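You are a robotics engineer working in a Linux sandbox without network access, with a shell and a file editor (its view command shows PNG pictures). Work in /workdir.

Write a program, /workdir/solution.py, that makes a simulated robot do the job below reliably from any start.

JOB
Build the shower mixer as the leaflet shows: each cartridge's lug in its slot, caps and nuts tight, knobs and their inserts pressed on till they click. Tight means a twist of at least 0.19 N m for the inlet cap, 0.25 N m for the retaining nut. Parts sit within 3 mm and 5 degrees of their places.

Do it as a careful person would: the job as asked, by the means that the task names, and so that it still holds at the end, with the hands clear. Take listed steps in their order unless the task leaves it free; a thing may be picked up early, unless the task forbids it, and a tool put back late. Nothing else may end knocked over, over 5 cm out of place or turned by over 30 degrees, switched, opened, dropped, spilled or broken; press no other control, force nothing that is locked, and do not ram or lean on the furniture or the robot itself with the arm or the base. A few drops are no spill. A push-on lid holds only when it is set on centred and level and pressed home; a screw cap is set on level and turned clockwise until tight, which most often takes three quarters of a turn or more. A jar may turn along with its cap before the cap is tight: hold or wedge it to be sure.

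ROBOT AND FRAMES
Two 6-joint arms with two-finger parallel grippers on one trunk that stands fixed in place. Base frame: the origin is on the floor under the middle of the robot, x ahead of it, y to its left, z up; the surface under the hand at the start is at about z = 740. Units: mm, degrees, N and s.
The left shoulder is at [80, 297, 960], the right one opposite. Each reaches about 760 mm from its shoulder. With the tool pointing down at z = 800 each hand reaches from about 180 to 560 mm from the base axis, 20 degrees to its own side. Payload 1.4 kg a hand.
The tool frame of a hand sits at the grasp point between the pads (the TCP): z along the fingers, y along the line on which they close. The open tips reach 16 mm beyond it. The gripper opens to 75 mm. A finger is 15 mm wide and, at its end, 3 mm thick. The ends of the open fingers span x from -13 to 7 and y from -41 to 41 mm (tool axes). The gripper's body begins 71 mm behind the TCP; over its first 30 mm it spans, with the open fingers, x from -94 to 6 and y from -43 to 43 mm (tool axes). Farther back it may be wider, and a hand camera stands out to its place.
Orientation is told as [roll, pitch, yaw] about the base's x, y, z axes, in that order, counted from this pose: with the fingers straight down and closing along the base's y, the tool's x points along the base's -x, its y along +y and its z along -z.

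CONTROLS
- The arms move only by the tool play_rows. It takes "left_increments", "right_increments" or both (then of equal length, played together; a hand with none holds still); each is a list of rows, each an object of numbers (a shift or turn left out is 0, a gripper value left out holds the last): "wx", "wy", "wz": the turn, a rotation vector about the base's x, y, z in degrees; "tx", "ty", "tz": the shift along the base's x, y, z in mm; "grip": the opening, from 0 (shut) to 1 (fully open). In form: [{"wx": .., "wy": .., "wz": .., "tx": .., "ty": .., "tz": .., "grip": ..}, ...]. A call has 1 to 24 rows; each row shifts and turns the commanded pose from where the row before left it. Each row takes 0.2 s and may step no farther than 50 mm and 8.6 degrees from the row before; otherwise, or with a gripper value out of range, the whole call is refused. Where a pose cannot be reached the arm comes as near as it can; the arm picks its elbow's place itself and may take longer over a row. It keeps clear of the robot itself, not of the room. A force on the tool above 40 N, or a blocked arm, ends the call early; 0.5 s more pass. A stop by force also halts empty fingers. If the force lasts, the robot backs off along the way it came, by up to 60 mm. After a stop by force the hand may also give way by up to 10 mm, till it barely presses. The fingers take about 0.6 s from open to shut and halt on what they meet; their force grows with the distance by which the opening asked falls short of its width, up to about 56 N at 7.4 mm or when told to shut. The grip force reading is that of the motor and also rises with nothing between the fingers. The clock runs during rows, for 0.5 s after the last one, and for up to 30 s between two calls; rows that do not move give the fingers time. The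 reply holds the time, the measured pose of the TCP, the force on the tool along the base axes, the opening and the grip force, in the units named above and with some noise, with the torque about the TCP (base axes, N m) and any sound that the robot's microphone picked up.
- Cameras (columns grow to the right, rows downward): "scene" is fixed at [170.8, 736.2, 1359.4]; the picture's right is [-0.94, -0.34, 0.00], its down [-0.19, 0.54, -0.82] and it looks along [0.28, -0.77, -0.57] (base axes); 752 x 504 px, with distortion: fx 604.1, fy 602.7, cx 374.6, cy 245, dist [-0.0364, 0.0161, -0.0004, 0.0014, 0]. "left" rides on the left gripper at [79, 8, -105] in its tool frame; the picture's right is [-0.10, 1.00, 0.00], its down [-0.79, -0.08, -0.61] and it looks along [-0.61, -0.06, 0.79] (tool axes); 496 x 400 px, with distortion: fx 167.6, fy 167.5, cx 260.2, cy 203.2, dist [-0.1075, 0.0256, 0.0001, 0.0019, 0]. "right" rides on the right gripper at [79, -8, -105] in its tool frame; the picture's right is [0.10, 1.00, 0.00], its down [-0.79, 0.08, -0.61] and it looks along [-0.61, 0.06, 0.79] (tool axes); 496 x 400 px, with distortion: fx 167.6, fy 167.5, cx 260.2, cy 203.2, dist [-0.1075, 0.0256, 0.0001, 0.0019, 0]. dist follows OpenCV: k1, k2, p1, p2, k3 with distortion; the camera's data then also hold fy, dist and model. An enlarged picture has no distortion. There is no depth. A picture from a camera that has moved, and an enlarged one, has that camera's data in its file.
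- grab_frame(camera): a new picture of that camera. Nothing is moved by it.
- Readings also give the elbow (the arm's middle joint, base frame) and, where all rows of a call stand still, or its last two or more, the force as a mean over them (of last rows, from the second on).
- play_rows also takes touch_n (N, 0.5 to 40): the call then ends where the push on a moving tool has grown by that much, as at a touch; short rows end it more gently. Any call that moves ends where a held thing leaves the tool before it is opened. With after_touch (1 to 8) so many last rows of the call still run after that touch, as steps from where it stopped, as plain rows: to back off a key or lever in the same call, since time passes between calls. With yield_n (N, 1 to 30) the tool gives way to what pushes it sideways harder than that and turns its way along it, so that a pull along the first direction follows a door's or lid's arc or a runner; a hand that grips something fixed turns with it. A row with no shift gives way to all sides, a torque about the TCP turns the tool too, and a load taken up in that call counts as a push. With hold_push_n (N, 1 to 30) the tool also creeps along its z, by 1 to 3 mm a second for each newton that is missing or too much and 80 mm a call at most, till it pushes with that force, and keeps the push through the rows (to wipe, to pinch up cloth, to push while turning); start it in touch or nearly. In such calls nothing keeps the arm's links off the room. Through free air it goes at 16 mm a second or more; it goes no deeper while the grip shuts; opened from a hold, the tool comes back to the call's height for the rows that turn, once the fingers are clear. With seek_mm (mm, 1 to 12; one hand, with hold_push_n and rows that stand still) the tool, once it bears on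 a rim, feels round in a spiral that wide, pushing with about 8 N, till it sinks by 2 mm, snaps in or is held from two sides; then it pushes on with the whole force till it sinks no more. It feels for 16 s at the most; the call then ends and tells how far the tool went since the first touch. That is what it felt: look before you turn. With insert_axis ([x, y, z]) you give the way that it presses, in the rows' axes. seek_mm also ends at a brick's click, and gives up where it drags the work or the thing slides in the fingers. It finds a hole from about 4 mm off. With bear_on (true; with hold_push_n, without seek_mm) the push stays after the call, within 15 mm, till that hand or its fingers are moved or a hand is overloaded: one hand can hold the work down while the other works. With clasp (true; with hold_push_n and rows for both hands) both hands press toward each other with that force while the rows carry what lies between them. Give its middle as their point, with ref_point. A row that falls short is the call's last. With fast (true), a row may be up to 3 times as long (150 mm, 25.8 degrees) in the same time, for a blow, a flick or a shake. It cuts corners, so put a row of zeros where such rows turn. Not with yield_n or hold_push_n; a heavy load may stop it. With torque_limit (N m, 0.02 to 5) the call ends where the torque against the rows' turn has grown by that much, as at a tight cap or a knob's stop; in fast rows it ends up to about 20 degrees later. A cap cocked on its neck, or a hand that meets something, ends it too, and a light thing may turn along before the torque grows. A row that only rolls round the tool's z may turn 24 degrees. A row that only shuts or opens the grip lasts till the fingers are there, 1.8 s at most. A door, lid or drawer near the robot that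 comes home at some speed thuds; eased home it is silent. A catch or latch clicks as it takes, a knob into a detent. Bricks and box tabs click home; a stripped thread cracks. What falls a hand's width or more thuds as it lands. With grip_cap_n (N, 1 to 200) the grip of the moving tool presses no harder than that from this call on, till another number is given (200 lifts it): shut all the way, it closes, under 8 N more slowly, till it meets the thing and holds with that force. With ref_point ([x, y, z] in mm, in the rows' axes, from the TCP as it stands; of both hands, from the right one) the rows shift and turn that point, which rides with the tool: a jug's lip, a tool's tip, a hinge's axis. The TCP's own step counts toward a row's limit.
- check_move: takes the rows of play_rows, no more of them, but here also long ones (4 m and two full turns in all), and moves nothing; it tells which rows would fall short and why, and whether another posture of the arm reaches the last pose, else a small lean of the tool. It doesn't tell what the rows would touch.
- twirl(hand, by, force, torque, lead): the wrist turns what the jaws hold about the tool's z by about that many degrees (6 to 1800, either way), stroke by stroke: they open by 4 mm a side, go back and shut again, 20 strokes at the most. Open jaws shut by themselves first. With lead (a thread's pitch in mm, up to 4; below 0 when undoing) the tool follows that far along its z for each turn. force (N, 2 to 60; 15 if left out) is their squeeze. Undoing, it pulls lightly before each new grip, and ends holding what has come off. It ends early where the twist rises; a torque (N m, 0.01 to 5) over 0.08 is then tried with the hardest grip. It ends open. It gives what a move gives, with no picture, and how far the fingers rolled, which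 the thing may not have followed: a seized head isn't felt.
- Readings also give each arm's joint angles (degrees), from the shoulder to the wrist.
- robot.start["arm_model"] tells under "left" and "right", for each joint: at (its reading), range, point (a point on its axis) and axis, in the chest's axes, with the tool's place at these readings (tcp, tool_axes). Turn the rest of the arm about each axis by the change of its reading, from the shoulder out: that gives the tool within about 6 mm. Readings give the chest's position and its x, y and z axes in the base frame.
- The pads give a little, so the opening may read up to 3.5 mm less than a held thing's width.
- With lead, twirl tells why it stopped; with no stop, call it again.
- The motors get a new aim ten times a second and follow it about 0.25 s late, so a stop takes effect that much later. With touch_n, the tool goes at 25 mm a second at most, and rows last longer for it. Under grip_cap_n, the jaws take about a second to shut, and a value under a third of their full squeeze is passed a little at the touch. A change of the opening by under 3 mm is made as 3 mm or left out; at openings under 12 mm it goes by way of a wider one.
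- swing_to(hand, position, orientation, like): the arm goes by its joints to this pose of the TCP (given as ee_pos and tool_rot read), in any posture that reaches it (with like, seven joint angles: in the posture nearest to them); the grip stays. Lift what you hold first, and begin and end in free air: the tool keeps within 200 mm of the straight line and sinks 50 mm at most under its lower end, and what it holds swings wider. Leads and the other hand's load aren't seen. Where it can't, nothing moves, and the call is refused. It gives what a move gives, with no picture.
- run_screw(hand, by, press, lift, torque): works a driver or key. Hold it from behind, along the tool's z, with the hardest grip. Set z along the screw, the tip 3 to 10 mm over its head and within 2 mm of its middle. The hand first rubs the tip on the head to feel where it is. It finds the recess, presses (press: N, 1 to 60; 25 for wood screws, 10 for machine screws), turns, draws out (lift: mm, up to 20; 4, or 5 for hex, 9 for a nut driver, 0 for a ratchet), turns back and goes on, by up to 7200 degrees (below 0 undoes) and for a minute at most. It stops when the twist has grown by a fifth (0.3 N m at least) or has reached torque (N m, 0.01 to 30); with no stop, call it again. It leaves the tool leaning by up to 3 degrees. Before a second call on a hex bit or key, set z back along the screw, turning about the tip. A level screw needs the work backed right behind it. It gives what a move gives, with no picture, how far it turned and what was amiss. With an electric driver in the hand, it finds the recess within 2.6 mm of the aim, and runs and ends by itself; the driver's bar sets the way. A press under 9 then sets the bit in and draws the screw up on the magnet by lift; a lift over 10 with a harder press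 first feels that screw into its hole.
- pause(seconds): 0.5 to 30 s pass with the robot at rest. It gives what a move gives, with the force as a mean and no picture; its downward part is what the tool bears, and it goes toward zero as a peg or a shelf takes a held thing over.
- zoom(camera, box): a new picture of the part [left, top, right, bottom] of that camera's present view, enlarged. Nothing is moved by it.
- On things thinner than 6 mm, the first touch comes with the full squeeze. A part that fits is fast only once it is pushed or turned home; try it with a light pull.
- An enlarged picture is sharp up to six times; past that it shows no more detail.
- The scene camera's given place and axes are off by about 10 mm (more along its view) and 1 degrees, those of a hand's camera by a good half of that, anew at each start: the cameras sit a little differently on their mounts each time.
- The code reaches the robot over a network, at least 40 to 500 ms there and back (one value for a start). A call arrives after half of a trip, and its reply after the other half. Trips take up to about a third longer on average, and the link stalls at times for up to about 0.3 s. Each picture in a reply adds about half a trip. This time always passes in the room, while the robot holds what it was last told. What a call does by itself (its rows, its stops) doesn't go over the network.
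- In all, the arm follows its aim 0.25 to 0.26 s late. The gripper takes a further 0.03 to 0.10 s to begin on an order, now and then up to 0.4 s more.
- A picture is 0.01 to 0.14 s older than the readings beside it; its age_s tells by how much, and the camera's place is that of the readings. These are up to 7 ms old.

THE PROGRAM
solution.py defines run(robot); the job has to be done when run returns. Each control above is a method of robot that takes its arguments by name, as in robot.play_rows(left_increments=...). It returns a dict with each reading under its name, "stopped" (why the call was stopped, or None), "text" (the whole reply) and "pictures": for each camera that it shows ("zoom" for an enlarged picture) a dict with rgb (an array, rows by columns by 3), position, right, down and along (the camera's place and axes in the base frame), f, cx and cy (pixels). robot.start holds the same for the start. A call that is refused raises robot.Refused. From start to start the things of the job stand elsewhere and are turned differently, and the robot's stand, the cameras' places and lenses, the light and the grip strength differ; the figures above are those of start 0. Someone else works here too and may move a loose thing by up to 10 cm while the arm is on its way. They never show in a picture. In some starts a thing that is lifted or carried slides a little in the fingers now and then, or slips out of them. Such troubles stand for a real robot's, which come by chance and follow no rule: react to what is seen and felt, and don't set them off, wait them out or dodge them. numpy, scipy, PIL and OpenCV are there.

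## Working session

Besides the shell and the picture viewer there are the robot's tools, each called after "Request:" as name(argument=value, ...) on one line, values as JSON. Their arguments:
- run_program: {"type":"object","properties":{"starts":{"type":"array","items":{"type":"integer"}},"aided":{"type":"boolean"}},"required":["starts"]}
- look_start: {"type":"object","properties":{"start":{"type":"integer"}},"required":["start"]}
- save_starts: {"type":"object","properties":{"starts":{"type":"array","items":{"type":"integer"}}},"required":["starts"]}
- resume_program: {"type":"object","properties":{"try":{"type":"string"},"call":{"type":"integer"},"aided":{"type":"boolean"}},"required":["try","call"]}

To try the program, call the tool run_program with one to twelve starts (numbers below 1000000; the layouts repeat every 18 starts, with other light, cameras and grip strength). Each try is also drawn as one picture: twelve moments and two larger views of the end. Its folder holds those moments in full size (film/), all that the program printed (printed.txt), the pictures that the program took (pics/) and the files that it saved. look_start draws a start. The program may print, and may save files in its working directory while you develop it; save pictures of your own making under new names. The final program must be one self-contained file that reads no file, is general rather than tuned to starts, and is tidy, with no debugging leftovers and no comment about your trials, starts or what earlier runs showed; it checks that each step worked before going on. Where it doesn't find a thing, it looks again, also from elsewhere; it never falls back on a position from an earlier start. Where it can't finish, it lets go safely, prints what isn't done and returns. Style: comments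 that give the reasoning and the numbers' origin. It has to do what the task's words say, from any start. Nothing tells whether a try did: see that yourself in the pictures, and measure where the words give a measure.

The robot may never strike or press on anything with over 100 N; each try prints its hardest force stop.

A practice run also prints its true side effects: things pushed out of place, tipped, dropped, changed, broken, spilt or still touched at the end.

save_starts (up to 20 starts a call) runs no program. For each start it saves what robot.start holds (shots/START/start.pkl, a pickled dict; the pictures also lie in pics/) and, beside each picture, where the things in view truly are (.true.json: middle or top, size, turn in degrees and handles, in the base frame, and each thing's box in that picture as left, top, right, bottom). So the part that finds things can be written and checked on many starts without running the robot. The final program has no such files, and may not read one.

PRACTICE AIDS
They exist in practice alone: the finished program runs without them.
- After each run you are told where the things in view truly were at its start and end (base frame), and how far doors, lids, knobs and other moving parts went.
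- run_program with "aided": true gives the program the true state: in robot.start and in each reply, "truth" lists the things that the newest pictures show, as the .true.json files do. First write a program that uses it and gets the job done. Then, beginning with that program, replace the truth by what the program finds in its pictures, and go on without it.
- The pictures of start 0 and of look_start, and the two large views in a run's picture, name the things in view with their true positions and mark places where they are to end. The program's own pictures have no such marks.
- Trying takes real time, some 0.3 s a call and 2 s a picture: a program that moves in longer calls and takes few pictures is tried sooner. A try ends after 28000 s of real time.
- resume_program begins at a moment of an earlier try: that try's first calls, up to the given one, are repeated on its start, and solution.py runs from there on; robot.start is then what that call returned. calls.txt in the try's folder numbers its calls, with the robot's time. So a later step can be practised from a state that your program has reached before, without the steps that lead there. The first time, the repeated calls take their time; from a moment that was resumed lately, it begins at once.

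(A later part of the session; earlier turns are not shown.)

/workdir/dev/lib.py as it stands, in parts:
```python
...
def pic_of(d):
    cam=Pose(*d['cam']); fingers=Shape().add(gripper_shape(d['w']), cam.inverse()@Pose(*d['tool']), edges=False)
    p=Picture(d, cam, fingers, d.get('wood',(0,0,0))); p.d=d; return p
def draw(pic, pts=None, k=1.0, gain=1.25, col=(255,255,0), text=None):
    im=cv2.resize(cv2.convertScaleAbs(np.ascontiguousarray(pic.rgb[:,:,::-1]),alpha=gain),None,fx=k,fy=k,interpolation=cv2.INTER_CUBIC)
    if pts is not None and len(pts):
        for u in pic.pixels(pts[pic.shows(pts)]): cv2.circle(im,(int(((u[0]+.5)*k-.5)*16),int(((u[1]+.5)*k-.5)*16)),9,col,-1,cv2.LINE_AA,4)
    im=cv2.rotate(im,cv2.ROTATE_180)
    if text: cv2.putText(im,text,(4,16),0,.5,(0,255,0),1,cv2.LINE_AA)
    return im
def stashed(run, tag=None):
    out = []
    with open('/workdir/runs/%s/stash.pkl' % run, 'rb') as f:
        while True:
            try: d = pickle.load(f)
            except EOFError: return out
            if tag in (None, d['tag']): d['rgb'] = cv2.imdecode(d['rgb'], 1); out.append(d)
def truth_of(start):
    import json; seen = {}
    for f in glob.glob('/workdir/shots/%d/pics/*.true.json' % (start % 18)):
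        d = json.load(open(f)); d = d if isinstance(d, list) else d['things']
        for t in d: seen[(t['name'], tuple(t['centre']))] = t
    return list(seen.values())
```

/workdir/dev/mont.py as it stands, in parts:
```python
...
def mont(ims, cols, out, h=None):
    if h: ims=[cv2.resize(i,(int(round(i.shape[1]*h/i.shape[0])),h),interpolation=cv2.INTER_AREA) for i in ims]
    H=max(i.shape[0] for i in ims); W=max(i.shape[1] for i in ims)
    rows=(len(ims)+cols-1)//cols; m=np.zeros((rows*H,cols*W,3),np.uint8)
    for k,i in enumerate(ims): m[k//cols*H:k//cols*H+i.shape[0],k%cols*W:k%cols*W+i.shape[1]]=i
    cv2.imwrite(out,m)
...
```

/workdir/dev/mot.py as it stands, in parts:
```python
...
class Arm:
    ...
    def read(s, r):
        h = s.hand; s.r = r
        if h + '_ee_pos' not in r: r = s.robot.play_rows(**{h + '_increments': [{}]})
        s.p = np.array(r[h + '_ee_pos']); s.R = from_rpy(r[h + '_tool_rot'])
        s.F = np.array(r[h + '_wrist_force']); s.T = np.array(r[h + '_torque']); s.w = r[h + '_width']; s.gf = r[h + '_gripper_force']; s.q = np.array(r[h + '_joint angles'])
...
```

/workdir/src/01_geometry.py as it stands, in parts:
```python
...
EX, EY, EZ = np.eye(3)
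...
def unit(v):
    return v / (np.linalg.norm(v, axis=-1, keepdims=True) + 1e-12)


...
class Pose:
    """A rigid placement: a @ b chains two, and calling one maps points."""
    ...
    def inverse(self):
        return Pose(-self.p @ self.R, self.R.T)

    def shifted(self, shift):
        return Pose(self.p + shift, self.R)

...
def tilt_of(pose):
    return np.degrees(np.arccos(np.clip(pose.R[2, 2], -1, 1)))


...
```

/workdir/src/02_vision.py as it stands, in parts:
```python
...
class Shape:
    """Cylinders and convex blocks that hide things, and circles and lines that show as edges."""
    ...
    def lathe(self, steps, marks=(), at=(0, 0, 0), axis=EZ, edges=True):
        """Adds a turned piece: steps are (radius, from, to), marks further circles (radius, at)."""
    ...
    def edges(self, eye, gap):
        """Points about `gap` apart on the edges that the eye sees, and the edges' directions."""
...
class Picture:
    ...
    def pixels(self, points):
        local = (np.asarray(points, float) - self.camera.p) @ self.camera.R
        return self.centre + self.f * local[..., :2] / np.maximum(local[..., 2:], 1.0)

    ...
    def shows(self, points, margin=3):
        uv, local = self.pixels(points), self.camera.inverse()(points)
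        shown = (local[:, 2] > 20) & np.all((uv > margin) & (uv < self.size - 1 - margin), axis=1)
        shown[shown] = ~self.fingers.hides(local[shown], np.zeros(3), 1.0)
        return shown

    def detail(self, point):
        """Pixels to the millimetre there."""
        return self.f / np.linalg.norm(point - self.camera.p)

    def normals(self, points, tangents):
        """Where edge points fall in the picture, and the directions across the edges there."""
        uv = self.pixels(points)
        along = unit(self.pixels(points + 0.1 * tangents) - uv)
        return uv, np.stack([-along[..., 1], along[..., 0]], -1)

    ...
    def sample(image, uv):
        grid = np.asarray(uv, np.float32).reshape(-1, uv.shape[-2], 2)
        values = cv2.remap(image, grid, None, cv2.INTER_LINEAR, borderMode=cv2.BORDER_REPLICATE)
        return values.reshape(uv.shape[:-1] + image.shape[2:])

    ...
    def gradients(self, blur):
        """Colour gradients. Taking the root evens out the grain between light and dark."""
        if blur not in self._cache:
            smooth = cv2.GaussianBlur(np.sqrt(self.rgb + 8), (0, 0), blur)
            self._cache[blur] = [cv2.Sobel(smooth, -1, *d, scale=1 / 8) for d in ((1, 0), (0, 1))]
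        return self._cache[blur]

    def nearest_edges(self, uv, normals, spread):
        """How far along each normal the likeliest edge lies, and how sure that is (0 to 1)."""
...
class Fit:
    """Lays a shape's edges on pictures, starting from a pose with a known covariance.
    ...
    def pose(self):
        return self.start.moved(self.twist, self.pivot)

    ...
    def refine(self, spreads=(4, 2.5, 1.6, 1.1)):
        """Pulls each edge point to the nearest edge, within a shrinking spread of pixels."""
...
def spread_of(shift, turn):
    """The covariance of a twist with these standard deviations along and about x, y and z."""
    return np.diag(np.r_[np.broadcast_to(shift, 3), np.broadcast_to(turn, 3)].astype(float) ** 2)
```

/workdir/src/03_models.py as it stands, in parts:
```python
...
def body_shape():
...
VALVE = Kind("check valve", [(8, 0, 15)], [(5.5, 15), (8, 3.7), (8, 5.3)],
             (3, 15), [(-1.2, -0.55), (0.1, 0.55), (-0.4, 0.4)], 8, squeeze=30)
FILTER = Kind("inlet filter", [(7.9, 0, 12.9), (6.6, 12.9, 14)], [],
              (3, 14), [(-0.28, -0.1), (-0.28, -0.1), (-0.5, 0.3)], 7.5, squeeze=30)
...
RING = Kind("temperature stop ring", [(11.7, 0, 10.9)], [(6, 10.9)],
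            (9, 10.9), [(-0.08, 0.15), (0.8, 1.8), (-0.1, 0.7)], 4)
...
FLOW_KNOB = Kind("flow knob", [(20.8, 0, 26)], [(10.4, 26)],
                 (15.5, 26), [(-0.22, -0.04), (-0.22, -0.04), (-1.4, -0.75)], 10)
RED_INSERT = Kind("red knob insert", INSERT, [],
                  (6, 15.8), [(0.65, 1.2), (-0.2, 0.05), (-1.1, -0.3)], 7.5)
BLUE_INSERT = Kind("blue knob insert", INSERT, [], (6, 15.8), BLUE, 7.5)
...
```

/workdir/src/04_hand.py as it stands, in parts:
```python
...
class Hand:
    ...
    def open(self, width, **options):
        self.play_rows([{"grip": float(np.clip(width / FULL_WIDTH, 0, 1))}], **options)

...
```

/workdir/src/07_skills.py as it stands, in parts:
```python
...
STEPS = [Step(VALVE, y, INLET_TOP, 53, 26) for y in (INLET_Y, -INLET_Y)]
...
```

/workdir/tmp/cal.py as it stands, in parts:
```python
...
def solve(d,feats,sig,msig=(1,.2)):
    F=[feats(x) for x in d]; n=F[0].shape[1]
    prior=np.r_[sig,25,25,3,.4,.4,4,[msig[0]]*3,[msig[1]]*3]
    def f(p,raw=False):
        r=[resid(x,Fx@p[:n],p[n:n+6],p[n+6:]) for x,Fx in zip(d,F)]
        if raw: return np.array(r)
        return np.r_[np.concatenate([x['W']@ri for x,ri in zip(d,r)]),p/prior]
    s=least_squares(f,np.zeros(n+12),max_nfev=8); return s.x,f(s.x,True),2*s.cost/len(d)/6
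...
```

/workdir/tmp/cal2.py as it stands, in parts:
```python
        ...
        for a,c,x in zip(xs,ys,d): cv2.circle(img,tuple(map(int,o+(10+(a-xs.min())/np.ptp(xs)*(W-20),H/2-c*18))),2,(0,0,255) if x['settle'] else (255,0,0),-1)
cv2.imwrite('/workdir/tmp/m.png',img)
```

```bash
cd /workdir; grep -h "inspect\|SET" runs/039_start0/log.txt | cut -c1-220 | head -12; python3 - <<'E'
exec(open('/workdir/dev/lib.py').read())
print(sorted({t['name'] for t in truth_of(0)}))
print([t for t in truth_of(0) if 'mixer' in t['name'] or 'body' in t['name']])
for s,o in ((0,(570,40)),(1,(520,-10)),(2,(570,40))):
    for d in stashed('040_start%d'%s,'hold'):
        k=STEPS[d['step']].kind
        c=[t for t in d['all'] if t['foot_top_z'][0]>770 and abs(t['centre'][0]-o[0])<20 and t['size'][2]<100 and 'body' not in t['name'] and 'mixer' not in t['name']]
        if len(c)!=1: print(k.name,[t['name'] for t in c]); continue
        t=c[0]; T=np.array([t['centre'][0]-o[0],t['centre'][1]-o[1],t['foot_top_z'][0]-740.])
        T[1]*=94/95
        cam=Pose(*d['cam']); est=Pose(*d['pose']).p; gr=(Pose(*d['tool'])@Pose(*d['grasped'])).p
        ray=unit(est-cam.p); lat=unit(np.cross(EZ,ray)); up=np.cross(ray,lat)
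        B=np.array([ray,lat,up])
        print(s,d['side'][0],'%-22s'%t['name'][:22],'est',B@(est-T),'grasp',B@(gr-T),'dist %.0f elev %.0f'%(np.linalg.norm(est-cam.p),np.degrees(np.arcsin(-ray[2]))))
E
```

```text
 SET check valve 1.2 0 [-2.04, 1.32, 54.15] caught 53 [-2.0, 1.1, 0.5] T [566, 137, 56.0]/-83.0/1
 SET check valve 2.7 0 [-1.18, 0.51, 54.22] caught 53 [-0.1, -0.1, 2.4] T [566, 135, 56.0]/-83.0/1
 SET check valve -0.3 0 [1.85, -0.97, 52.75] caught 53 [0.1, -0.1, 0.9] T [569, 135, 54.0]/-83.0/0
 inspect 0.0 [-2.1, 1.62, 22.09] 3.69 T [570, 134, 26.0]/-114.0/0
 SET check valve 1.2 0 [0.64, 0.69, 53.63] caught 53 [1.0, -0.1, 1.6] T [570, 134, 26.0]/-114.0/0 [567, -55, 56.0]/116.0/1
 SET check valve 2.7 0 [-1.69, -1.3, 53.51] caught 53 [-0.4, -0.2, 2.0] T [570, 134, 26.0]/-114.0/0 [564, -58, 56.0]/116.0/1
 SET check valve -0.3 0 [1.42, 0.67, 53.66] caught 53 [-0.6, -0.2, 2.0] T [570, 134, 26.0]/-114.0/0 [568, -56, 56.0]/115.0/1
 SET check valve 1.5 1.4 [-1.1, 1.36, 53.7] caught 53 [1.2, -0.9, 0.6] T [570, 134, 26.0]/-114.0/0 [566, -56, 56.0]/115.0/1
 SET check valve 1.5 -1.4 [0.36, -0.97, 53.68] caught 53 [-0.6, -0.7, 2.2] T [570, 134, 26.0]/-114.0/0 [567, -58, 56.0]/115.0/1
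 SET check valve 4.2 0 [-3.18, -1.84, 53.62] caught 53 [-1.7, -0.8, 1.0] T [570, 134, 26.0]/-114.0/0 [563, -58, 56.0]/115.0/1
 SET check valve -1.8 0 [2.83, 1.56, 52.21] caught 53 [-0.2, 0.0, 2.2] T [570, 134, 26.0]/-114.0/0 [569, -55, 54.0]/115.0/1
 inspect 0.0 [-2.91, -1.27, 22.56] 9.02 T [570, 134, 26.0]/-114.0/0 [570, -54, 26.0]/108.0/0
['check valve', 'diverter cartridge', 'face plate', 'inlet cap', 'inlet filter', 'knob insert', 'retaining nut', 'temperature knob', 'temperature stop ring', 'thermostatic cartridge', 'trim sleeve']
[]
0 l check valve            est [0.75 0.38 1.02] grasp [-0.72  0.38  1.05] dist 131 elev 35
0 l check valve            est [1.43 0.84 0.65] grasp [-0.1   0.89  0.66] dist 131 elev 34
0 l check valve            est [1.66 0.7  0.6 ] grasp [0.18 0.72 0.64] dist 131 elev 34
0 l inlet filter           est [3.12 0.77 1.15] grasp [2.85 0.89 1.22] dist 133 elev 34
0 l inlet filter           est [3.08 1.36 0.96] grasp [2.97 1.35 1.07] dist 132 elev 34
0 l inlet filter           est [3.67 1.11 1.16] grasp [2.73 1.01 1.21] dist 133 elev 34
0 r inlet filter           est [ 4.69 -1.2   1.09] grasp [ 3.53 -1.18  1.21] dist 153 elev 31
0 r inlet filter           est [ 4.88 -0.81  0.7 ] grasp [ 3.1  -0.94  0.72] dist 153 elev 32
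0 r inlet filter           est [ 4.58 -0.62  1.03] grasp [ 2.84 -0.76  1.07] dist 153 elev 32
0 l inlet cap              est [-0.02  1.02  0.85] grasp [-0.34  1.19  0.97] dist 133 elev 35
0 l inlet cap              est [0.2  1.11 1.35] grasp [-0.18  1.24  1.47] dist 133 elev 34
0 l inlet cap              est [0.19 1.06 1.31] grasp [-0.19  1.1   1.39] dist 133 elev 35
0 l thermostatic cartridge est [-2.01  0.24  0.18] grasp [-2.64  0.41  0.24] dist 157 elev 48
0 l thermostatic cartridge est [-0.35  0.87  0.85] grasp [-0.97  1.03  0.93] dist 157 elev 46
0 l thermostatic cartridge est [-0.95  0.51  0.64] grasp [-1.48  0.69  0.73] dist 157 elev 46
0 l diverter cartridge     est [-0.13  0.75  0.46] grasp [-0.93  0.8   0.38] dist 143 elev 37
0 l diverter cartridge     est [1.03 0.46 0.39] grasp [-0.42  0.5   0.35] dist 144 elev 36
0 l diverter cartridge     est [ 0.59  0.18 -0.01] grasp [-0.76  0.22 -0.1 ] dist 144 elev 36
0 l retaining nut          est [-1.02  0.14  0.71] grasp [-1.15  0.13  0.85] dist 130 elev 34
0 l retaining nut          est [-0.48 -0.04  0.95] grasp [-0.79 -0.06  1.03] dist 130 elev 34
0 l retaining nut          est [-0.29  0.35  1.02] grasp [-0.41  0.33  1.13] dist 130 elev 34
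0 l temperature stop ring  est [-0.56 -0.41  0.77] grasp [-0.8  -0.33  0.82] dist 130 elev 33
0 l temperature stop ring  est [ 0.03 -0.24  0.76] grasp [-0.24 -0.1   0.81] dist 130 elev 33
0 l temperature stop ring  est [ 0.51 -0.27  0.83] grasp [ 0.26 -0.21  0.86] dist 130 elev 33
0 l trim sleeve            est [-1.4  -0.19  0.6 ] grasp [-1.58 -0.17  0.71] dist 145 elev 41
0 l trim sleeve            est [-1.25  0.29  0.76] grasp [-1.33  0.34  0.89] dist 145 elev 41
0 l trim sleeve            est [-1.6   0.4   0.67] grasp [-1.68  0.44  0.79] dist 145 elev 41
flow knob []
flow knob []
flow knob []
0 l knob insert            est [-0.94 -0.37  0.87] grasp [-1.42 -0.35  0.92] dist 131 elev 34
0 l knob insert            est [-0.95 -0.19  0.89] grasp [-1.33 -0.14  0.91] dist 131 elev 34
0 l knob insert            est [-0.18 -0.75  0.76] grasp [-0.7  -0.75  0.8 ] dist 131 elev 34
blue knob insert []
blue knob insert []
blue knob insert []
0 l face plate             est [-1.76  0.56  2.35] grasp [-1.63  0.64  2.28] dist 130 elev 35
0 l face plate             est [-0.32 -0.19  0.44] grasp [-0.18 -0.12  0.41] dist 130 elev 33
0 l face plate             est [0.37 0.09 0.16] grasp [0.45 0.01 0.11] dist 130 elev 32
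1 l check valve            est [2.13 1.26 1.15] grasp [0.86 1.32 1.18] dist 139 elev 32
1 l check valve            est [2.34 1.14 1.11] grasp [1.2  1.19 1.16] dist 139 elev 32
1 l check valve            est [1.8  1.53 1.22] grasp [0.79 1.56 1.27] dist 139 elev 32
1 r inlet filter           est [6.49 0.09 1.08] grasp [5.55 0.19 1.23] dist 139 elev 30
1 r inlet filter           est [6.64 1.1  1.67] grasp [4.96 1.1  1.73] dist 140 elev 30
1 r inlet filter           est [9.62 1.25 1.77] grasp [5.5  0.93 1.3 ] dist 142 elev 29
1 r inlet filter           est [ 4.66 -0.77  1.22] grasp [ 4.02 -0.83  1.39] dist 142 elev 33
1 r inlet filter           est [ 5.14 -1.47  0.8 ] grasp [ 4.16 -1.26  0.96] dist 142 elev 32
1 r inlet filter           est [ 5.16 -1.35  1.17] grasp [ 4.05 -1.46  1.34] dist 142 elev 33
1 l inlet cap              est [-0.27  1.01  0.76] grasp [-0.83  0.95  0.85] dist 143 elev 31
1 l inlet cap              est [0.1  1.29 0.52] grasp [-0.36  1.31  0.67] dist 142 elev 30
1 l inlet cap              est [0.09 1.13 0.98] grasp [-0.42  1.1   1.1 ] dist 143 elev 30
1 l thermostatic cartridge est [-0.89 -0.49 -0.38] grasp [-1.03 -0.4  -0.3 ] dist 166 elev 45
1 l thermostatic cartridge est [-0.44 -0.38 -0.27] grasp [-0.68 -0.29 -0.16] dist 166 elev 44
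1 l thermostatic cartridge est [-0.56 -0.5   0.28] grasp [-0.87 -0.34  0.37] dist 166 elev 44
1 r diverter cartridge     est [ 0.16  0.73 -0.54] grasp [-1.    0.75 -0.54] dist 156 elev 43
1 r diverter cartridge     est [1.93 0.69 0.42] grasp [0.1  0.74 0.43] dist 156 elev 41
1 r diverter cartridge     est [1.3  1.19 0.16] grasp [-0.69  1.16  0.17] dist 156 elev 42
1 l retaining nut          est [ 0.07 -0.35  0.74] grasp [-0.22 -0.3   0.79] dist 140 elev 29
1 l retaining nut          est [0.   0.16 0.61] grasp [-0.24  0.2   0.71] dist 140 elev 29
1 l retaining nut          est [0.31 0.21 0.9 ] grasp [-0.02  0.33  0.95] dist 140 elev 30
1 r temperature stop ring  est [2.37 0.5  1.51] grasp [2.   0.58 1.44] dist 139 elev 32
1 r temperature stop ring  est [2.31 1.   1.35] grasp [1.87 1.01 1.3 ] dist 139 elev 32
1 r temperature stop ring  est [2.26 0.99 0.75] grasp [1.91 1.02 0.7 ] dist 139 elev 32
1 r trim sleeve            est [-1.51  0.43  1.25] grasp [-1.61  0.51  1.36] dist 152 elev 40
1 r trim sleeve            est [-0.23  0.56  1.69] grasp [-0.42  0.62  1.88] dist 152 elev 38
1 r trim sleeve            est [0.25 0.42 1.18] grasp [0.08 0.49 1.34] dist 152 elev 38
1 l temperature knob       est [-0.68  0.09  0.77] grasp [-0.67  0.14  0.9 ] dist 143 elev 34
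1 l temperature knob       est [-1.53  0.03  0.55] grasp [-1.48  0.07  0.67] dist 143 elev 33
1 l temperature knob       est [-0.98  0.05  1.27] grasp [-0.92  0.03  1.4 ] dist 143 elev 33
1 l knob insert            est [-0.14 -0.    0.83] grasp [-0.52  0.08  0.83] dist 141 elev 30
1 l knob insert            est [-0.09 -0.53  0.84] grasp [-0.59 -0.48  0.85] dist 141 elev 29
1 l knob insert            est [ 0.07 -0.52  1.49] grasp [-0.47 -0.49  1.51] dist 141 elev 30
2 l check valve            est [1.82 0.61 1.53] grasp [1.28 0.73 1.62] dist 144 elev 31
2 l check valve            est [1.59 0.81 1.38] grasp [1.19 0.93 1.46] dist 144 elev 32
2 l check valve            est [1.6  0.91 0.91] grasp [1.41 1.05 1.03] dist 144 elev 32
2 l inlet filter           est [4.63 1.2  1.5 ] grasp [3.91 1.26 1.49] dist 155 elev 23
2 l inlet filter           est [5.81 1.67 0.88] grasp [4.65 1.65 0.9 ] dist 155 elev 23
2 l inlet filter           est [5.38 0.79 1.63] grasp [4.39 0.81 1.65] dist 155 elev 23
2 r inlet filter           est [ 5.75 -1.46  1.37] grasp [ 4.54 -1.39  1.49] dist 144 elev 30
2 r inlet filter           est [ 4.76 -1.36  1.54] grasp [ 3.96 -1.2   1.59] dist 143 elev 30
2 r inlet filter           est [ 5.05 -0.86  1.53] grasp [ 4.4  -0.75  1.66] dist 143 elev 30
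2 l inlet cap              est [-0.54  1.14  0.73] grasp [-2.58  0.9   0.72] dist 148 elev 26
2 l inlet cap              est [0.15 0.66 0.94] grasp [-1.92  0.45  0.88] dist 148 elev 25
2 l inlet cap              est [0.05 0.47 1.25] grasp [-1.89  0.26  1.21] dist 148 elev 25
2 l thermostatic cartridge est [-0.53  1.7  -0.01] grasp [-1.04  1.82  0.01] dist 173 elev 43
2 l thermostatic cartridge est [0.39 1.15 1.08] grasp [-0.33  1.43  1.11] dist 173 elev 42
2 l thermostatic cartridge est [0.1  1.13 0.43] grasp [-0.74  1.32  0.49] dist 173 elev 42
2 r diverter cartridge     est [-0.06  0.77  0.15] grasp [-0.67  0.91  0.08] dist 153 elev 31
2 r diverter cartridge     est [0.71 0.66 0.72] grasp [0.04 0.83 0.66] dist 153 elev 30
2 r diverter cartridge     est [0.58 0.41 0.53] grasp [-0.23  0.55  0.44] dist 153 elev 31
2 l retaining nut          est [0.83 0.38 0.5 ] grasp [0.06 0.42 0.61] dist 147 elev 31
2 l retaining nut          est [0.77 0.98 0.52] grasp [0.06 1.01 0.62] dist 147 elev 30
2 l retaining nut          est [0.84 0.4  0.59] grasp [0.17 0.43 0.7 ] dist 147 elev 30
2 l temperature stop ring  est [1.35 0.07 0.85] grasp [1.11 0.09 0.82] dist 146 elev 29
2 l temperature stop ring  est [1.64 0.08 1.1 ] grasp [1.15 0.14 1.09] dist 146 elev 29
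2 l temperature stop ring  est [1.39 0.7  0.36] grasp [1.16 0.67 0.31] dist 146 elev 29
2 l trim sleeve            est [-0.57 -0.1   0.31] grasp [-0.79 -0.11  0.47] dist 158 elev 36
2 l trim sleeve            est [-0.48  0.1   0.9 ] grasp [-0.73  0.06  1.05] dist 158 elev 36
2 l trim sleeve            est [-0.41  0.83  0.29] grasp [-0.65  0.81  0.45] dist 158 elev 37
2 l temperature knob       est [-1.56  0.2   1.38] grasp [-1.5   0.18  1.45] dist 150 elev 32
2 l temperature knob       est [-0.45  0.13  0.79] grasp [-0.35  0.06  0.88] dist 150 elev 31
2 l temperature knob       est [-0.43  0.26  1.12] grasp [-0.51  0.24  1.19] dist 150 elev 31
flow knob []
flow knob []
flow knob []
2 l knob insert            est [0.58 0.04 1.27] grasp [-0.3   0.06  1.29] dist 148 elev 26
2 l knob insert            est [0.26 0.25 0.77] grasp [-0.75  0.28  0.79] dist 148 elev 25
2 l knob insert            est [0.25 0.19 0.73] grasp [-0.75  0.18  0.75] dist 148 elev 26
blue knob insert []
blue knob insert []
blue knob insert []
2 l face plate             est [-1.05  0.03  1.66] grasp [-0.93  0.15  1.63] dist 145 elev 27
2 l face plate             est [-0.43 -0.23  0.71] grasp [-0.21 -0.04  0.71] dist 145 elev 25
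2 l face plate             est [ 0.53 -0.19  0.62] grasp [0.69 0.09 0.61] dist 145 elev 25
```

```bash
cd /workdir; grep -h "=== STEP\|settled\| at " runs/040_start2/log.txt | tr -d ',' | cut -c1-70 | head -64; grep -n -A14 "=== STEP 15" runs/040_start1/log.txt | cut -c1-140
```

```text
=== STEP 0 check valve
   settled [-2.71 2.33 -2.15] False
   settled [2.27 -1.56 -1.39] False
 at [3.43 89.03 76.35] 0.41 T [571 130 76.0]/78.0/1
   settled [-1.31 0.34 0.48] True
 at [-0.78 94.24 66.33] 0.14 T [567 135 66.0]/79.0/1
   settled [-0.5 -0.01 0.86] True
 at [-0.99 92.43 68.93] 0.16 T [567 133 69.0]/79.0/1
   settled [-1.81 0.46 1.45] True
=== STEP 2 inlet filter
   settled [-0.13 -0.82 0.29] False
   settled [-0.59 1.63 2.05] False
 at [1.0 94.93 80.57] 0.27 T [566 136 81.0]/47.0/1
   settled [0.21 -1.03 -1.46] True
 at [0.93 93.2 63.53] 0.1 T [565 134 65.0]/47.0/1
   settled [0.09 -0.42 -1.76] True
 at [-0.39 92.35 66.37] 0.25 T [564 134 67.0]/47.0/1
   settled [0.05 -1.31 0.16] True
=== STEP 3 inlet filter
   settled [-1.33 -0.18 -1.63] False
   settled [0.85 0.27 0.54] False
 at [0.76 -89.96 78.33] 0.54 T [565 -52 80.0]/-39.0/0
   settled [-0.01 -0.6 0.86] True
 at [0.01 -95.19 65.93] 0.13 T [565 -57 67.0]/-39.0/1
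   settled [0.61 0.2 -1.17] True
 at [0.02 -94.61 66.77] 0.05 T [565 -57 68.0]/-39.0/1
   settled [0.44 0.46 -2.48] True
=== STEP 4 inlet cap
   settled [-0.42 -0.83 -0.87] False
   settled [-2.56 2.43 -2.85] False
 at [0.13 95.14 74.89] 0.53 T [570 135 74.0]/-129.0/1
   settled [1.44 -0.35 1.63] True
 at [1.68 92.52 66.79] 0.2 T [571 133 66.0]/-129.0/0
   settled [-0.39 0.02 -1.29] True
 at [-0.32 94.31 67.11] 0.22 T [569 135 66.0]/-129.0/0
   settled [0.6 1.25 -2.11] True
=== STEP 6 thermostatic cartridge
   settled [3.31 -1.47 4.78] False
   settled [-5.18 1.21 -8.4] False
 at [-4.73 36.36 76.36] 1.4 T [565 75 76.0]/6.0/2
   settled [2.06 0.05 1.32] True
 at [3.36 36.32 74.55] 0.4 T [572 76 74.0]/6.0/0
   settled [-0.78 0.94 -1.32] True
 at [-0.25 37.53 75.25] 0.22 T [569 77 75.0]/6.0/0
   settled [-2.08 -1.2 4.36] True
=== STEP 7 diverter cartridge
   settled [-2.28 0.13 0.14] False
   settled [-1.39 -2.12 -4.32] False
 at [-2.36 -37.91 80.15] 0.61 T [568 1 80.0]/82.0/1
   settled [1.75 0.74 3.95] True
 at [2.52 -36.54 77.26] 0.46 T [572 2 77.0]/82.0/0
   settled [0.47 -0.51 0.09] True
 at [-0.54 -37.85 76.16] 0.06 T [569 1 76.0]/82.0/0
   settled [0.53 0.68 -0.34] True
=== STEP 8 retaining nut
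   settled [4.23 -0.45 4.87] False
   settled [-1.12 -0.22 -0.45] False
 at [0.04 34.64 85.01] 0.31 T [569 75 85.0]/-174.0/1
   settled [0.79 0.08 -1.6] True
 at [1.22 36.21 72.06] 0.21 T [570 76 72.0]/-173.0/0
   settled [-0.84 0.35 -1.06] True
 at [-0.9 36.62 75.09] 0.15 T [568 77 75.0]/-173.0/1
   settled [0.92 -1.0 0.3] True
=== STEP 10 temperature stop ring
290:=== STEP 15 flow knob
291-PICK flow knob [-235.91, -195.02, -0.0] right 30 29.2 26.61 0.3
292- fix right 0.66 1005 [1.18, 3.08, 0.72, -0.49, -0.55, 0.42]
293- see flow knob 0.68 [-0.51, 0.89, 1.13, -0.38, 0.35, 3.8]
294-    [s53]
295-   TEXT 312 right hand out of reach, approached as far as the arm can: row 2 (row 2: the arm would meet the robot's body; short by 10.0 
296-   settled [5.5, -0.19, 38.48] False
297- see flow knob 0.65 [-0.25, -0.13, 0.5, -0.41, 0.5, -0.1]
298-    [s54]
299-   TEXT 314 right hand out of reach, approached as far as the arm can: row 1 (row 1: the arm would meet the robot's body; short by 10.0 
300- down [7.08, 0.83, 48.62, 1.31, -1.86, 0.14] [-0.1, -0.2, 0.5]
301- shut 0.0 46.1
302- fix right 0.65 1139 [3.6, 0.92, 2.97, -0.06, -0.81, 0.21]
303-MOVED
304- fix right 0.64 1222 [-0.47, 1.24, 0.4, 0.36, -0.18, 0.37]
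```

```bash
cd /workdir; cat dev/mont.py; cat > tmp/h1.py <<'E'
exec(open('/workdir/dev/lib.py').read())
def holds():
    for s,o in ((0,(570,40)),(1,(520,-10)),(2,(570,40))):
        for d in stashed('040_start%d'%s,'hold'):
            k=STEPS[d['step']].kind
            c=[t for t in d['all'] if t['foot_top_z'][0]>770 and abs(t['centre'][0]-o[0])<20 and t['size'][2]<100]
            T=np.array([c[0]['centre'][0]-o[0],c[0]['centre'][1]-o[1],c[0]['foot_top_z'][0]-740.]) if len(c)==1 else None
            yield s,k,d,T
def crop(pic,pts,centre,half,k):
    im=draw(pic,pts,k=k); u=(pic.size-1-pic.pixels(centre))*k; h=int(half*pic.detail(centre)*k)
    im=cv2.copyMakeBorder(im,h,h,h,h,0); x,y=int(u[0]),int(u[1]); return cv2.resize(im[y:y+2*h,x:x+2*h],(370,370))
E
python3 - <<'E'
exec(open('/workdir/tmp/h1.py').read())
H=list(holds()); ims=[]
for kind in (FILTER,VALVE):
    L=[h for h in H if h[1] is kind]
    L=L[1::6][:3]+L[4:5] if kind is FILTER else L[1::3]+L[2:3]
    a=[];b=[]
    for s,k,d,T in L:
        pic=pic_of(d); pose=Pose(*d['pose']); pts=pose(k.shape.edges(pose.inverse()(pic.camera.p),1.2)[0])
        print(pic.detail(pose.p), pic.size)
        a.append(crop(pic,None,pose(7*EZ),15,3)); b.append(crop(pic,pts,pose(7*EZ),15,3))
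    ims+= [np.hstack(a),np.hstack(b)]
cv2.imwrite('/workdir/tmp/m.png',np.vstack(ims))
E
```

```text
import sys, cv2, numpy as np
def mont(ims, cols, out, h=None):
    if h: ims=[cv2.resize(i,(int(round(i.shape[1]*h/i.shape[0])),h),interpolation=cv2.INTER_AREA) for i in ims]
    H=max(i.shape[0] for i in ims); W=max(i.shape[1] for i in ims)
    rows=(len(ims)+cols-1)//cols; m=np.zeros((rows*H,cols*W,3),np.uint8)
    for k,i in enumerate(ims): m[k//cols*H:k//cols*H+i.shape[0],k%cols*W:k%cols*W+i.shape[1]]=i
    cv2.imwrite(out,m)
if __name__=='__main__':
    # mont.py out cols height files...
    ims=[cv2.imread(f) for f in sys.argv[4:]]
    ims=[cv2.rotate(i,cv2.ROTATE_180) if i.shape[1]==496 else i for i in ims]
    mont(ims,int(sys.argv[2]),sys.argv[1],int(sys.argv[3]) or None)
3.2250751817315617 [496 394]
2.6140044802903155 [496 394]
3.997012072453241 [496 394]
3.4985533501723234 [496 394]
3.164830009088745 [496 394]
3.2953361169862228 [496 394]
3.658442517189159 [496 394]
3.1957162824173633 [496 394]
```

View /workdir/tmp/m.png

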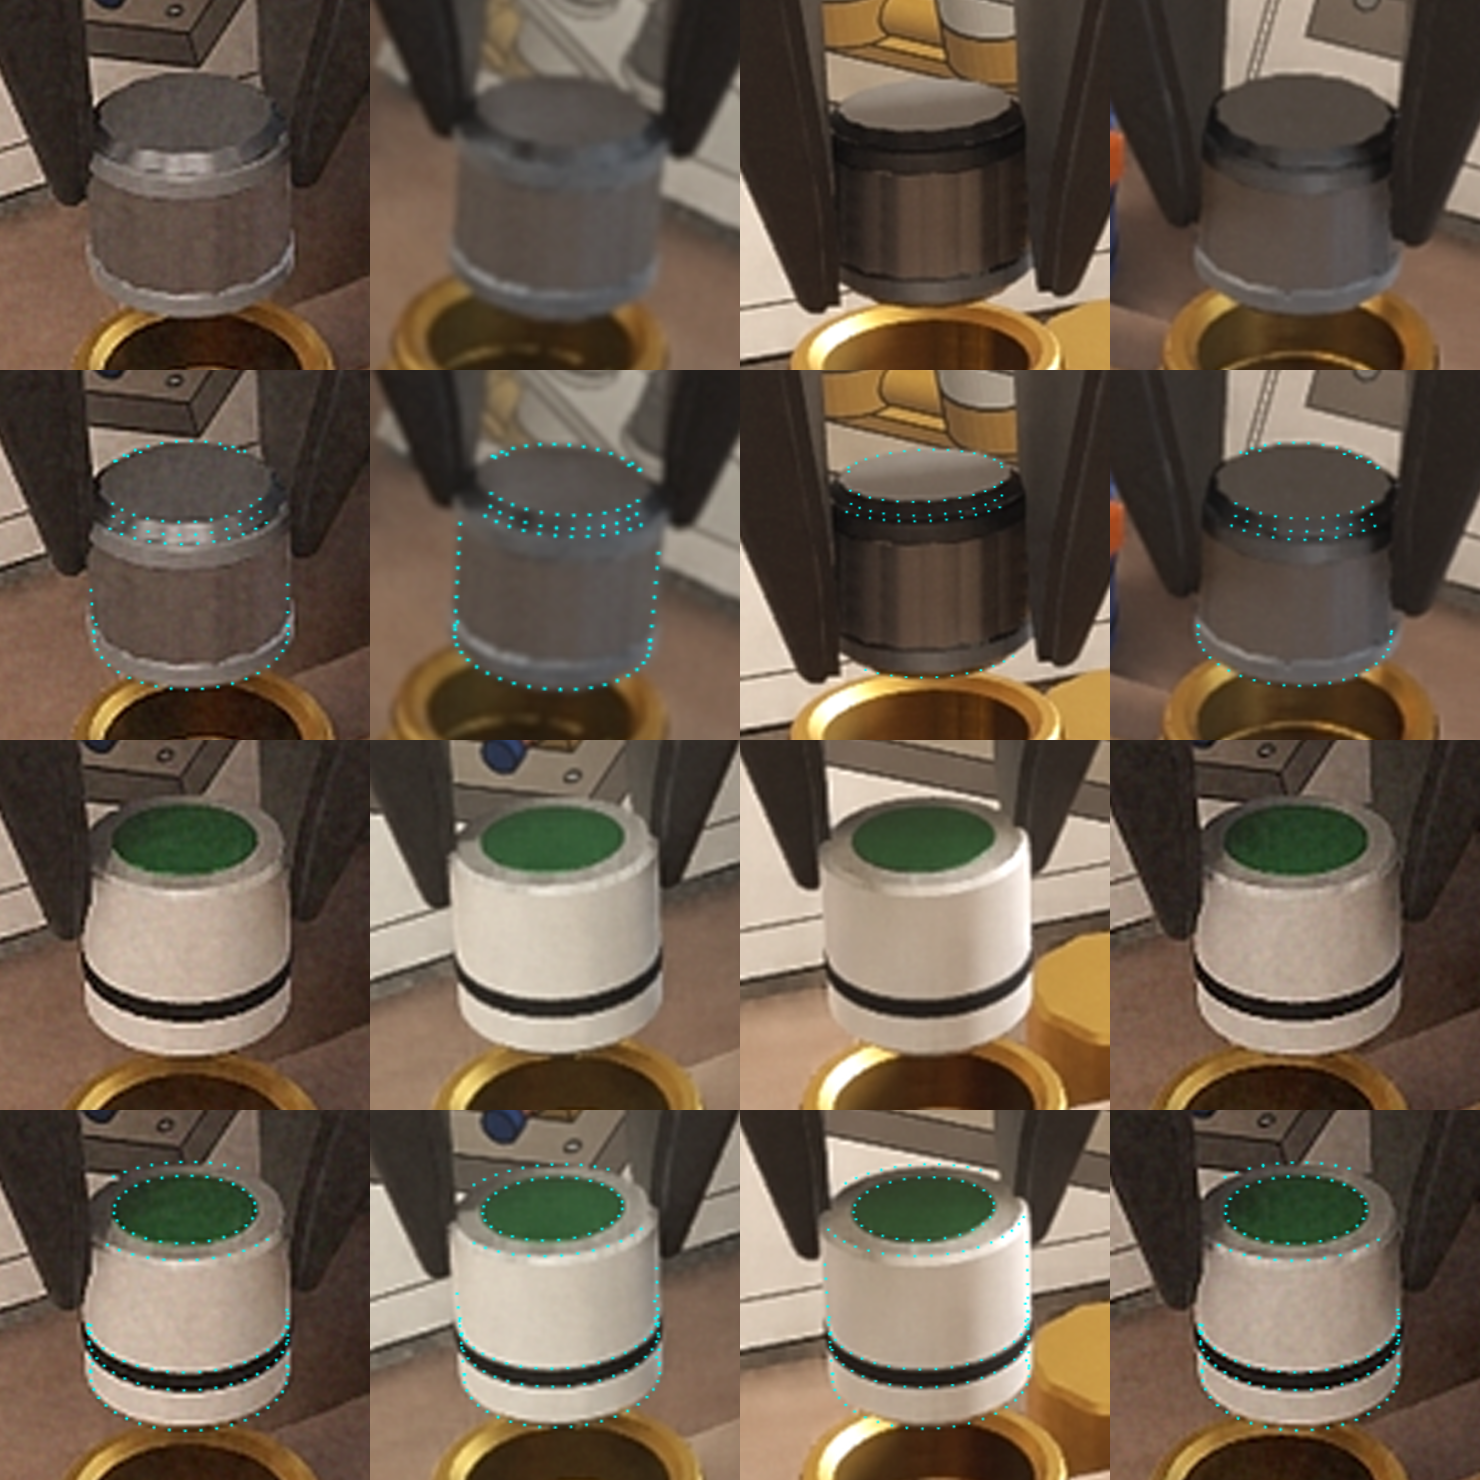

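```bash
cd /workdir; cat > tmp/h2.py <<'E'
exec(open('/workdir/tmp/h1.py').read())
H=list(holds())
def pinned(k,d,T):
    pic=pic_of(d); pose=Pose(*d['pose'])
    if T is not None:
        ray=unit(pose.p+k.height/2*EZ-pic.camera.p); pose=pose.shifted(ray*(ray@(T-pose.p)))
    return pic,pose
def unwrap(kind):
    # rows: z along the near side at the kind's radius; evidence map over (r, z)
    rs=np.arange(3,kind.radius+1.5,0.1); zs=np.arange(-1.5,kind.height+1.5,0.1); acc=np.zeros((2,len(zs),len(rs))); n=0
    for s,k,d,T in H:
        if k is not kind: continue
        pic,pose=pinned(k,d,T); eye=pose.inverse()(pic.camera.p); a0=np.arctan2(eye[1],eye[0])
        gx,gy=pic.gradients(0.6)
        for j,angs in enumerate((np.radians(np.arange(-75,76,5)),np.radians(np.arange(110,251,5)))):
            c,sn=np.cos(a0+angs),np.sin(a0+angs)
            P=np.stack(np.broadcast_arrays(rs[None,:,None]*c,rs[None,:,None]*sn,zs[:,None,None]+0*c),-1)
            Tn=np.stack([-sn,c,0*c],-1)
            uv,nr=pic.normals(pose(P),Tn@pose.R.T)
            g=np.concatenate([np.linalg.norm(pic.sample(gx,uv[i:i+100])*nr[i:i+100,...,:1]+pic.sample(gy,uv[i:i+100])*nr[i:i+100,...,1:],axis=-1) for i in range(0,len(uv),100)])
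            acc[j]+=(g/(g+0.25)).mean(-1)
        n+=1
    return rs,zs,acc/n
ims=[]
for kind in (VALVE,FILTER,RING,RED_INSERT):
    rs,zs,acc=unwrap(kind)
    for a in acc:
        im=cv2.applyColorMap(np.clip((a-.1)*420,0,255).astype(np.uint8)[::-1],cv2.COLORMAP_INFERNO); im=cv2.resize(im,None,fx=3.5,fy=3.5,interpolation=cv2.INTER_CUBIC)
        for z in range(0,int(kind.height)+2):
            y=int((zs[-1]-z)*35+1.75); cv2.line(im,(0,y),(8,y),(255,255,255)); cv2.putText(im,str(z),(10,y+4),0,.4,(255,255,255))
        for r in range(4,int(kind.radius)+2):
            x=int((r-3)*35+1.75); cv2.line(im,(x,0),(x,len(im)),(90,90,90)); cv2.putText(im,str(r),(x+2,len(im)-4),0,.4,(255,255,255))
        ims.append(im)
mont(ims,4,'/workdir/tmp/m.png')
E
python3 tmp/h2.py
```

```text
(no output)
```

View /workdir/tmp/m.png

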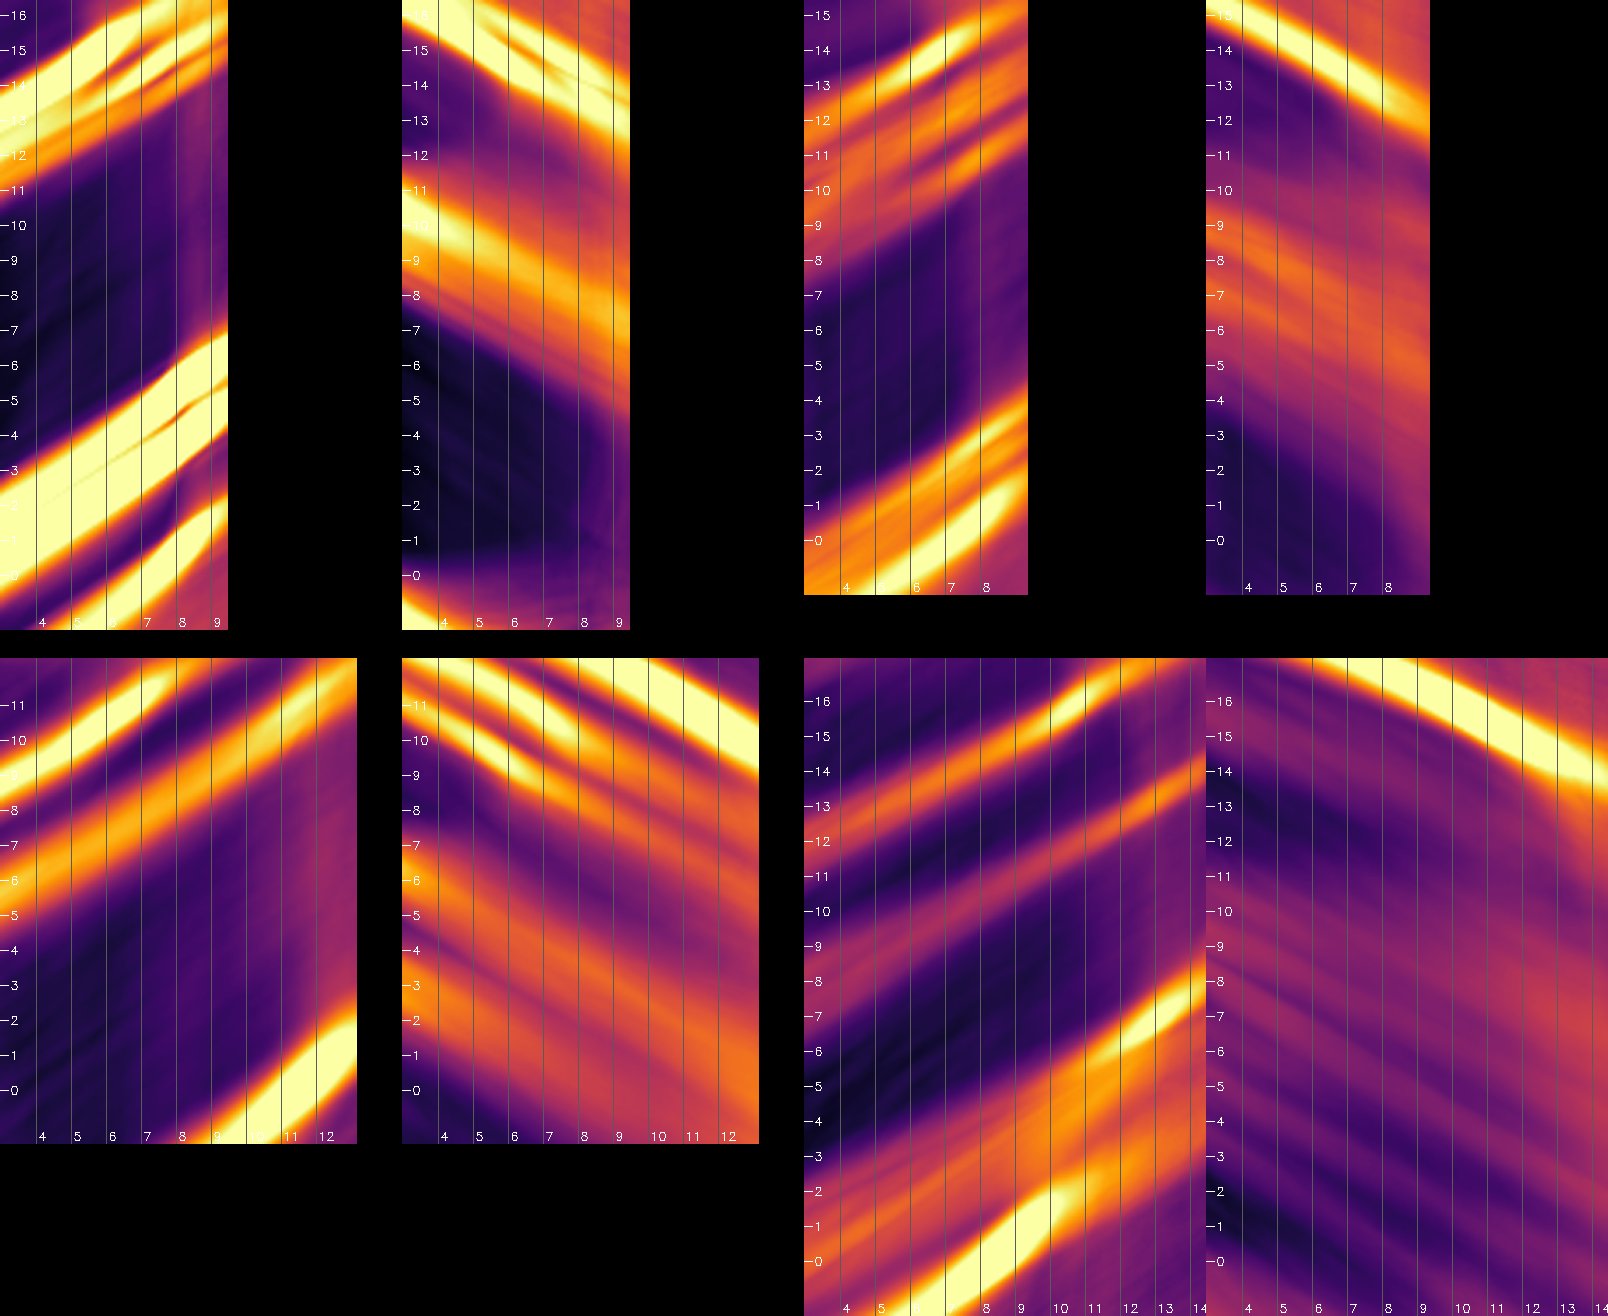

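```bash
cd /workdir; cat > tmp/h3.py <<'E'
exec(open('/workdir/tmp/h1.py').read())
H=list(holds()); PIC={id(d):pic_of(d) for _,_,d,_ in H}
def bias(kind,shape,verbose=False):
    out=[]
    for s,k,d,T in H:
        if k is not kind or T is None: continue
        pic=PIC[id(d)]; pose=Pose(*d['pose']); ray=unit(pose.p+k.height/2*EZ-pic.camera.p); pose=pose.shifted(ray*(ray@(T-pose.p)))
        if tilt_of(pose)>5: continue
        f=Fit([pic],shape,pose,spread_of(4,0.05),pose(k.hold*EZ),body_shape()).refine()
        lat=unit(np.cross(EZ,ray)); out.append(np.r_[np.array([ray,lat,np.cross(ray,lat)])@(f.pose.p-T),f.support])
    out=np.array(out)
    print('%-24s'%kind.name,'mean',out.mean(0),'sd',out.std(0), out[:,0].round(1) if verbose else '')
def tune(kind,steps,marks):
    # mean miss of each circle, in z, and (where the far side shows too) in r
    shape=Shape().lathe(steps,marks); res={}
    for s,k,d,T in H:
        if k is not kind: continue
        pic=PIC[id(d)]; pose=Pose(*d['pose']); ray=unit(pose.p+k.height/2*EZ-pic.camera.p)
        if T is not None: pose=pose.shifted(ray*(ray@(T-pose.p)))
        if tilt_of(pose)>5: continue
        cov=spread_of(1,0.05); cov[:3,:3]-=0.99*np.outer(ray,ray)
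        pose=Fit([pic],shape,pose,cov,pose(k.hold*EZ),body_shape()).refine().pose
        P,Tn=shape.edges(pose.inverse()(pic.camera.p),0.6); keep=pic.shows(pose(P)); P,Tn=P[keep],Tn[keep]
        uv,nr=pic.normals(pose(P),Tn@pose.R.T); miss,w=pic.nearest_edges(uv,nr,1.3)
        er=unit(P*(1,1,0)); J=np.stack([((pic.pixels(pose(P+.01*e))-uv)*nr).sum(1)/.01 for e in (er,EZ)],1)
        for p,t,j,m,ww in zip(P,Tn,J,miss,w):
            key=(round(np.hypot(p[0],p[1]),2),round(p[2],2) if abs(t[2])<.5 else 'side'); res.setdefault(key,[]).append(np.r_[j,m,ww])
    for key,v in res.items():
        v=np.array(v); A=v[:,:2]; w=v[:,3]; x=np.linalg.solve(A.T@(A*w[:,None])+np.diag([3,.3])*w.sum()/10,A.T@(w*v[:,2]))
        print('    ',key[0],key[1],'n',len(v),'w %.2f'%w.mean(),'dr,dz',x)
if __name__=='__main__':
    for kind in dict.fromkeys(s.kind for s in STEPS):
        if kind not in (FLOW_KNOB,BLUE_INSERT): bias(kind,kind.shape)
    for kind,st,mk in ((VALVE,[(8,.7,14.2)],[(7.3,14.9),(5.5,15),(8.1,3.9),(8.1,5.6)]),(FILTER,[(8,.6,2.3),(7.6,2.3,10.9),(7.9,10.9,12.5)],[(6.4,13.7)])):
        bias(kind,Shape().lathe(st,mk),True); tune(kind,st,mk)
E
python3 tmp/h3.py
```

```text
check valve              mean [2.12 0.02 1.19 0.73] sd [0.44 0.34 0.25 0.02] 
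inlet filter             mean [ 5.27 -0.06  1.14  0.6 ] sd [0.89 0.39 0.29 0.04] 
inlet cap                mean [0.45 0.1  1.15 0.69] sd [0.22 0.28 0.28 0.01] 
thermostatic cartridge   mean [-0.26  0.13  0.52  0.71] sd [0.61 0.77 0.42 0.01] 
diverter cartridge       mean [0.94 0.97 0.1  0.69] sd [0.62 0.28 0.32 0.03] 
retaining nut            mean [ 0.33 -0.09  0.82  0.73] sd [0.58 0.34 0.22 0.01] 
temperature stop ring    mean [ 1.32 -0.06  0.9   0.69] sd [0.86 0.52 0.27 0.04] 
trim sleeve              mean [-0.65 -0.02  0.96  0.7 ] sd [0.56 0.31 0.35 0.01] 
face plate               mean [-0.42 -0.    1.    0.73] sd [0.77 0.26 0.79 0.02] 
temperature knob         mean [-0.69 -0.21  1.14  0.65] sd [0.45 0.07 0.29 0.01] 
red knob insert          mean [ 0.14 -0.55  1.04  0.56] sd [0.47 0.32 0.24 0.02] 
check valve              mean [0.1  0.03 1.07 0.72] sd [0.69 0.32 0.28 0.01] [-0.   0.5  0.8  0.6  0.7  0.1 -0.8 -1.4  0.3]
     8.0 0.7 n 414 w 0.76 dr,dz [0.11 0.19]
     8.0 14.2 n 496 w 0.63 dr,dz [-0.05  0.06]
     7.3 14.9 n 471 w 0.71 dr,dz [ 0.09 -0.1 ]
     5.5 15.0 n 513 w 0.78 dr,dz [0.05 0.01]
     8.1 3.9 n 429 w 0.76 dr,dz [0.04 0.14]
     8.1 5.6 n 411 w 0.78 dr,dz [ 0.03 -0.04]
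     8.0 side n 280 w 0.74 dr,dz [0.03 0.  ]
inlet filter             mean [-1.38 -0.02  1.2   0.63] sd [5.29 0.45 0.31 0.05] [ -0.4  -0.9  -0.2   0.5  -0.4  -0.6   2.4   2.4   1.8   1.6   1.4  -2.9 -15.  -15.8   1.8   0.5   0.3]
     7.6 2.3 n 628 w 0.72 dr,dz [0.15 0.14]
     7.6 10.9 n 439 w 0.49 dr,dz [ 0.12 -0.12]
     7.9 10.9 n 450 w 0.51 dr,dz [ 0.06 -0.03]
     7.9 12.5 n 806 w 0.63 dr,dz [0.12 0.11]
     8.0 0.6 n 707 w 0.73 dr,dz [0.03 0.04]
     8.0 2.3 n 685 w 0.69 dr,dz [-0.05  0.1 ]
     6.4 13.7 n 878 w 0.69 dr,dz [-0.01 -0.06]
     8.0 side n 41 w 0.72 dr,dz [ 0. -0.]
     7.6 side n 132 w 0.67 dr,dz [ 0.12 -0.  ]
```

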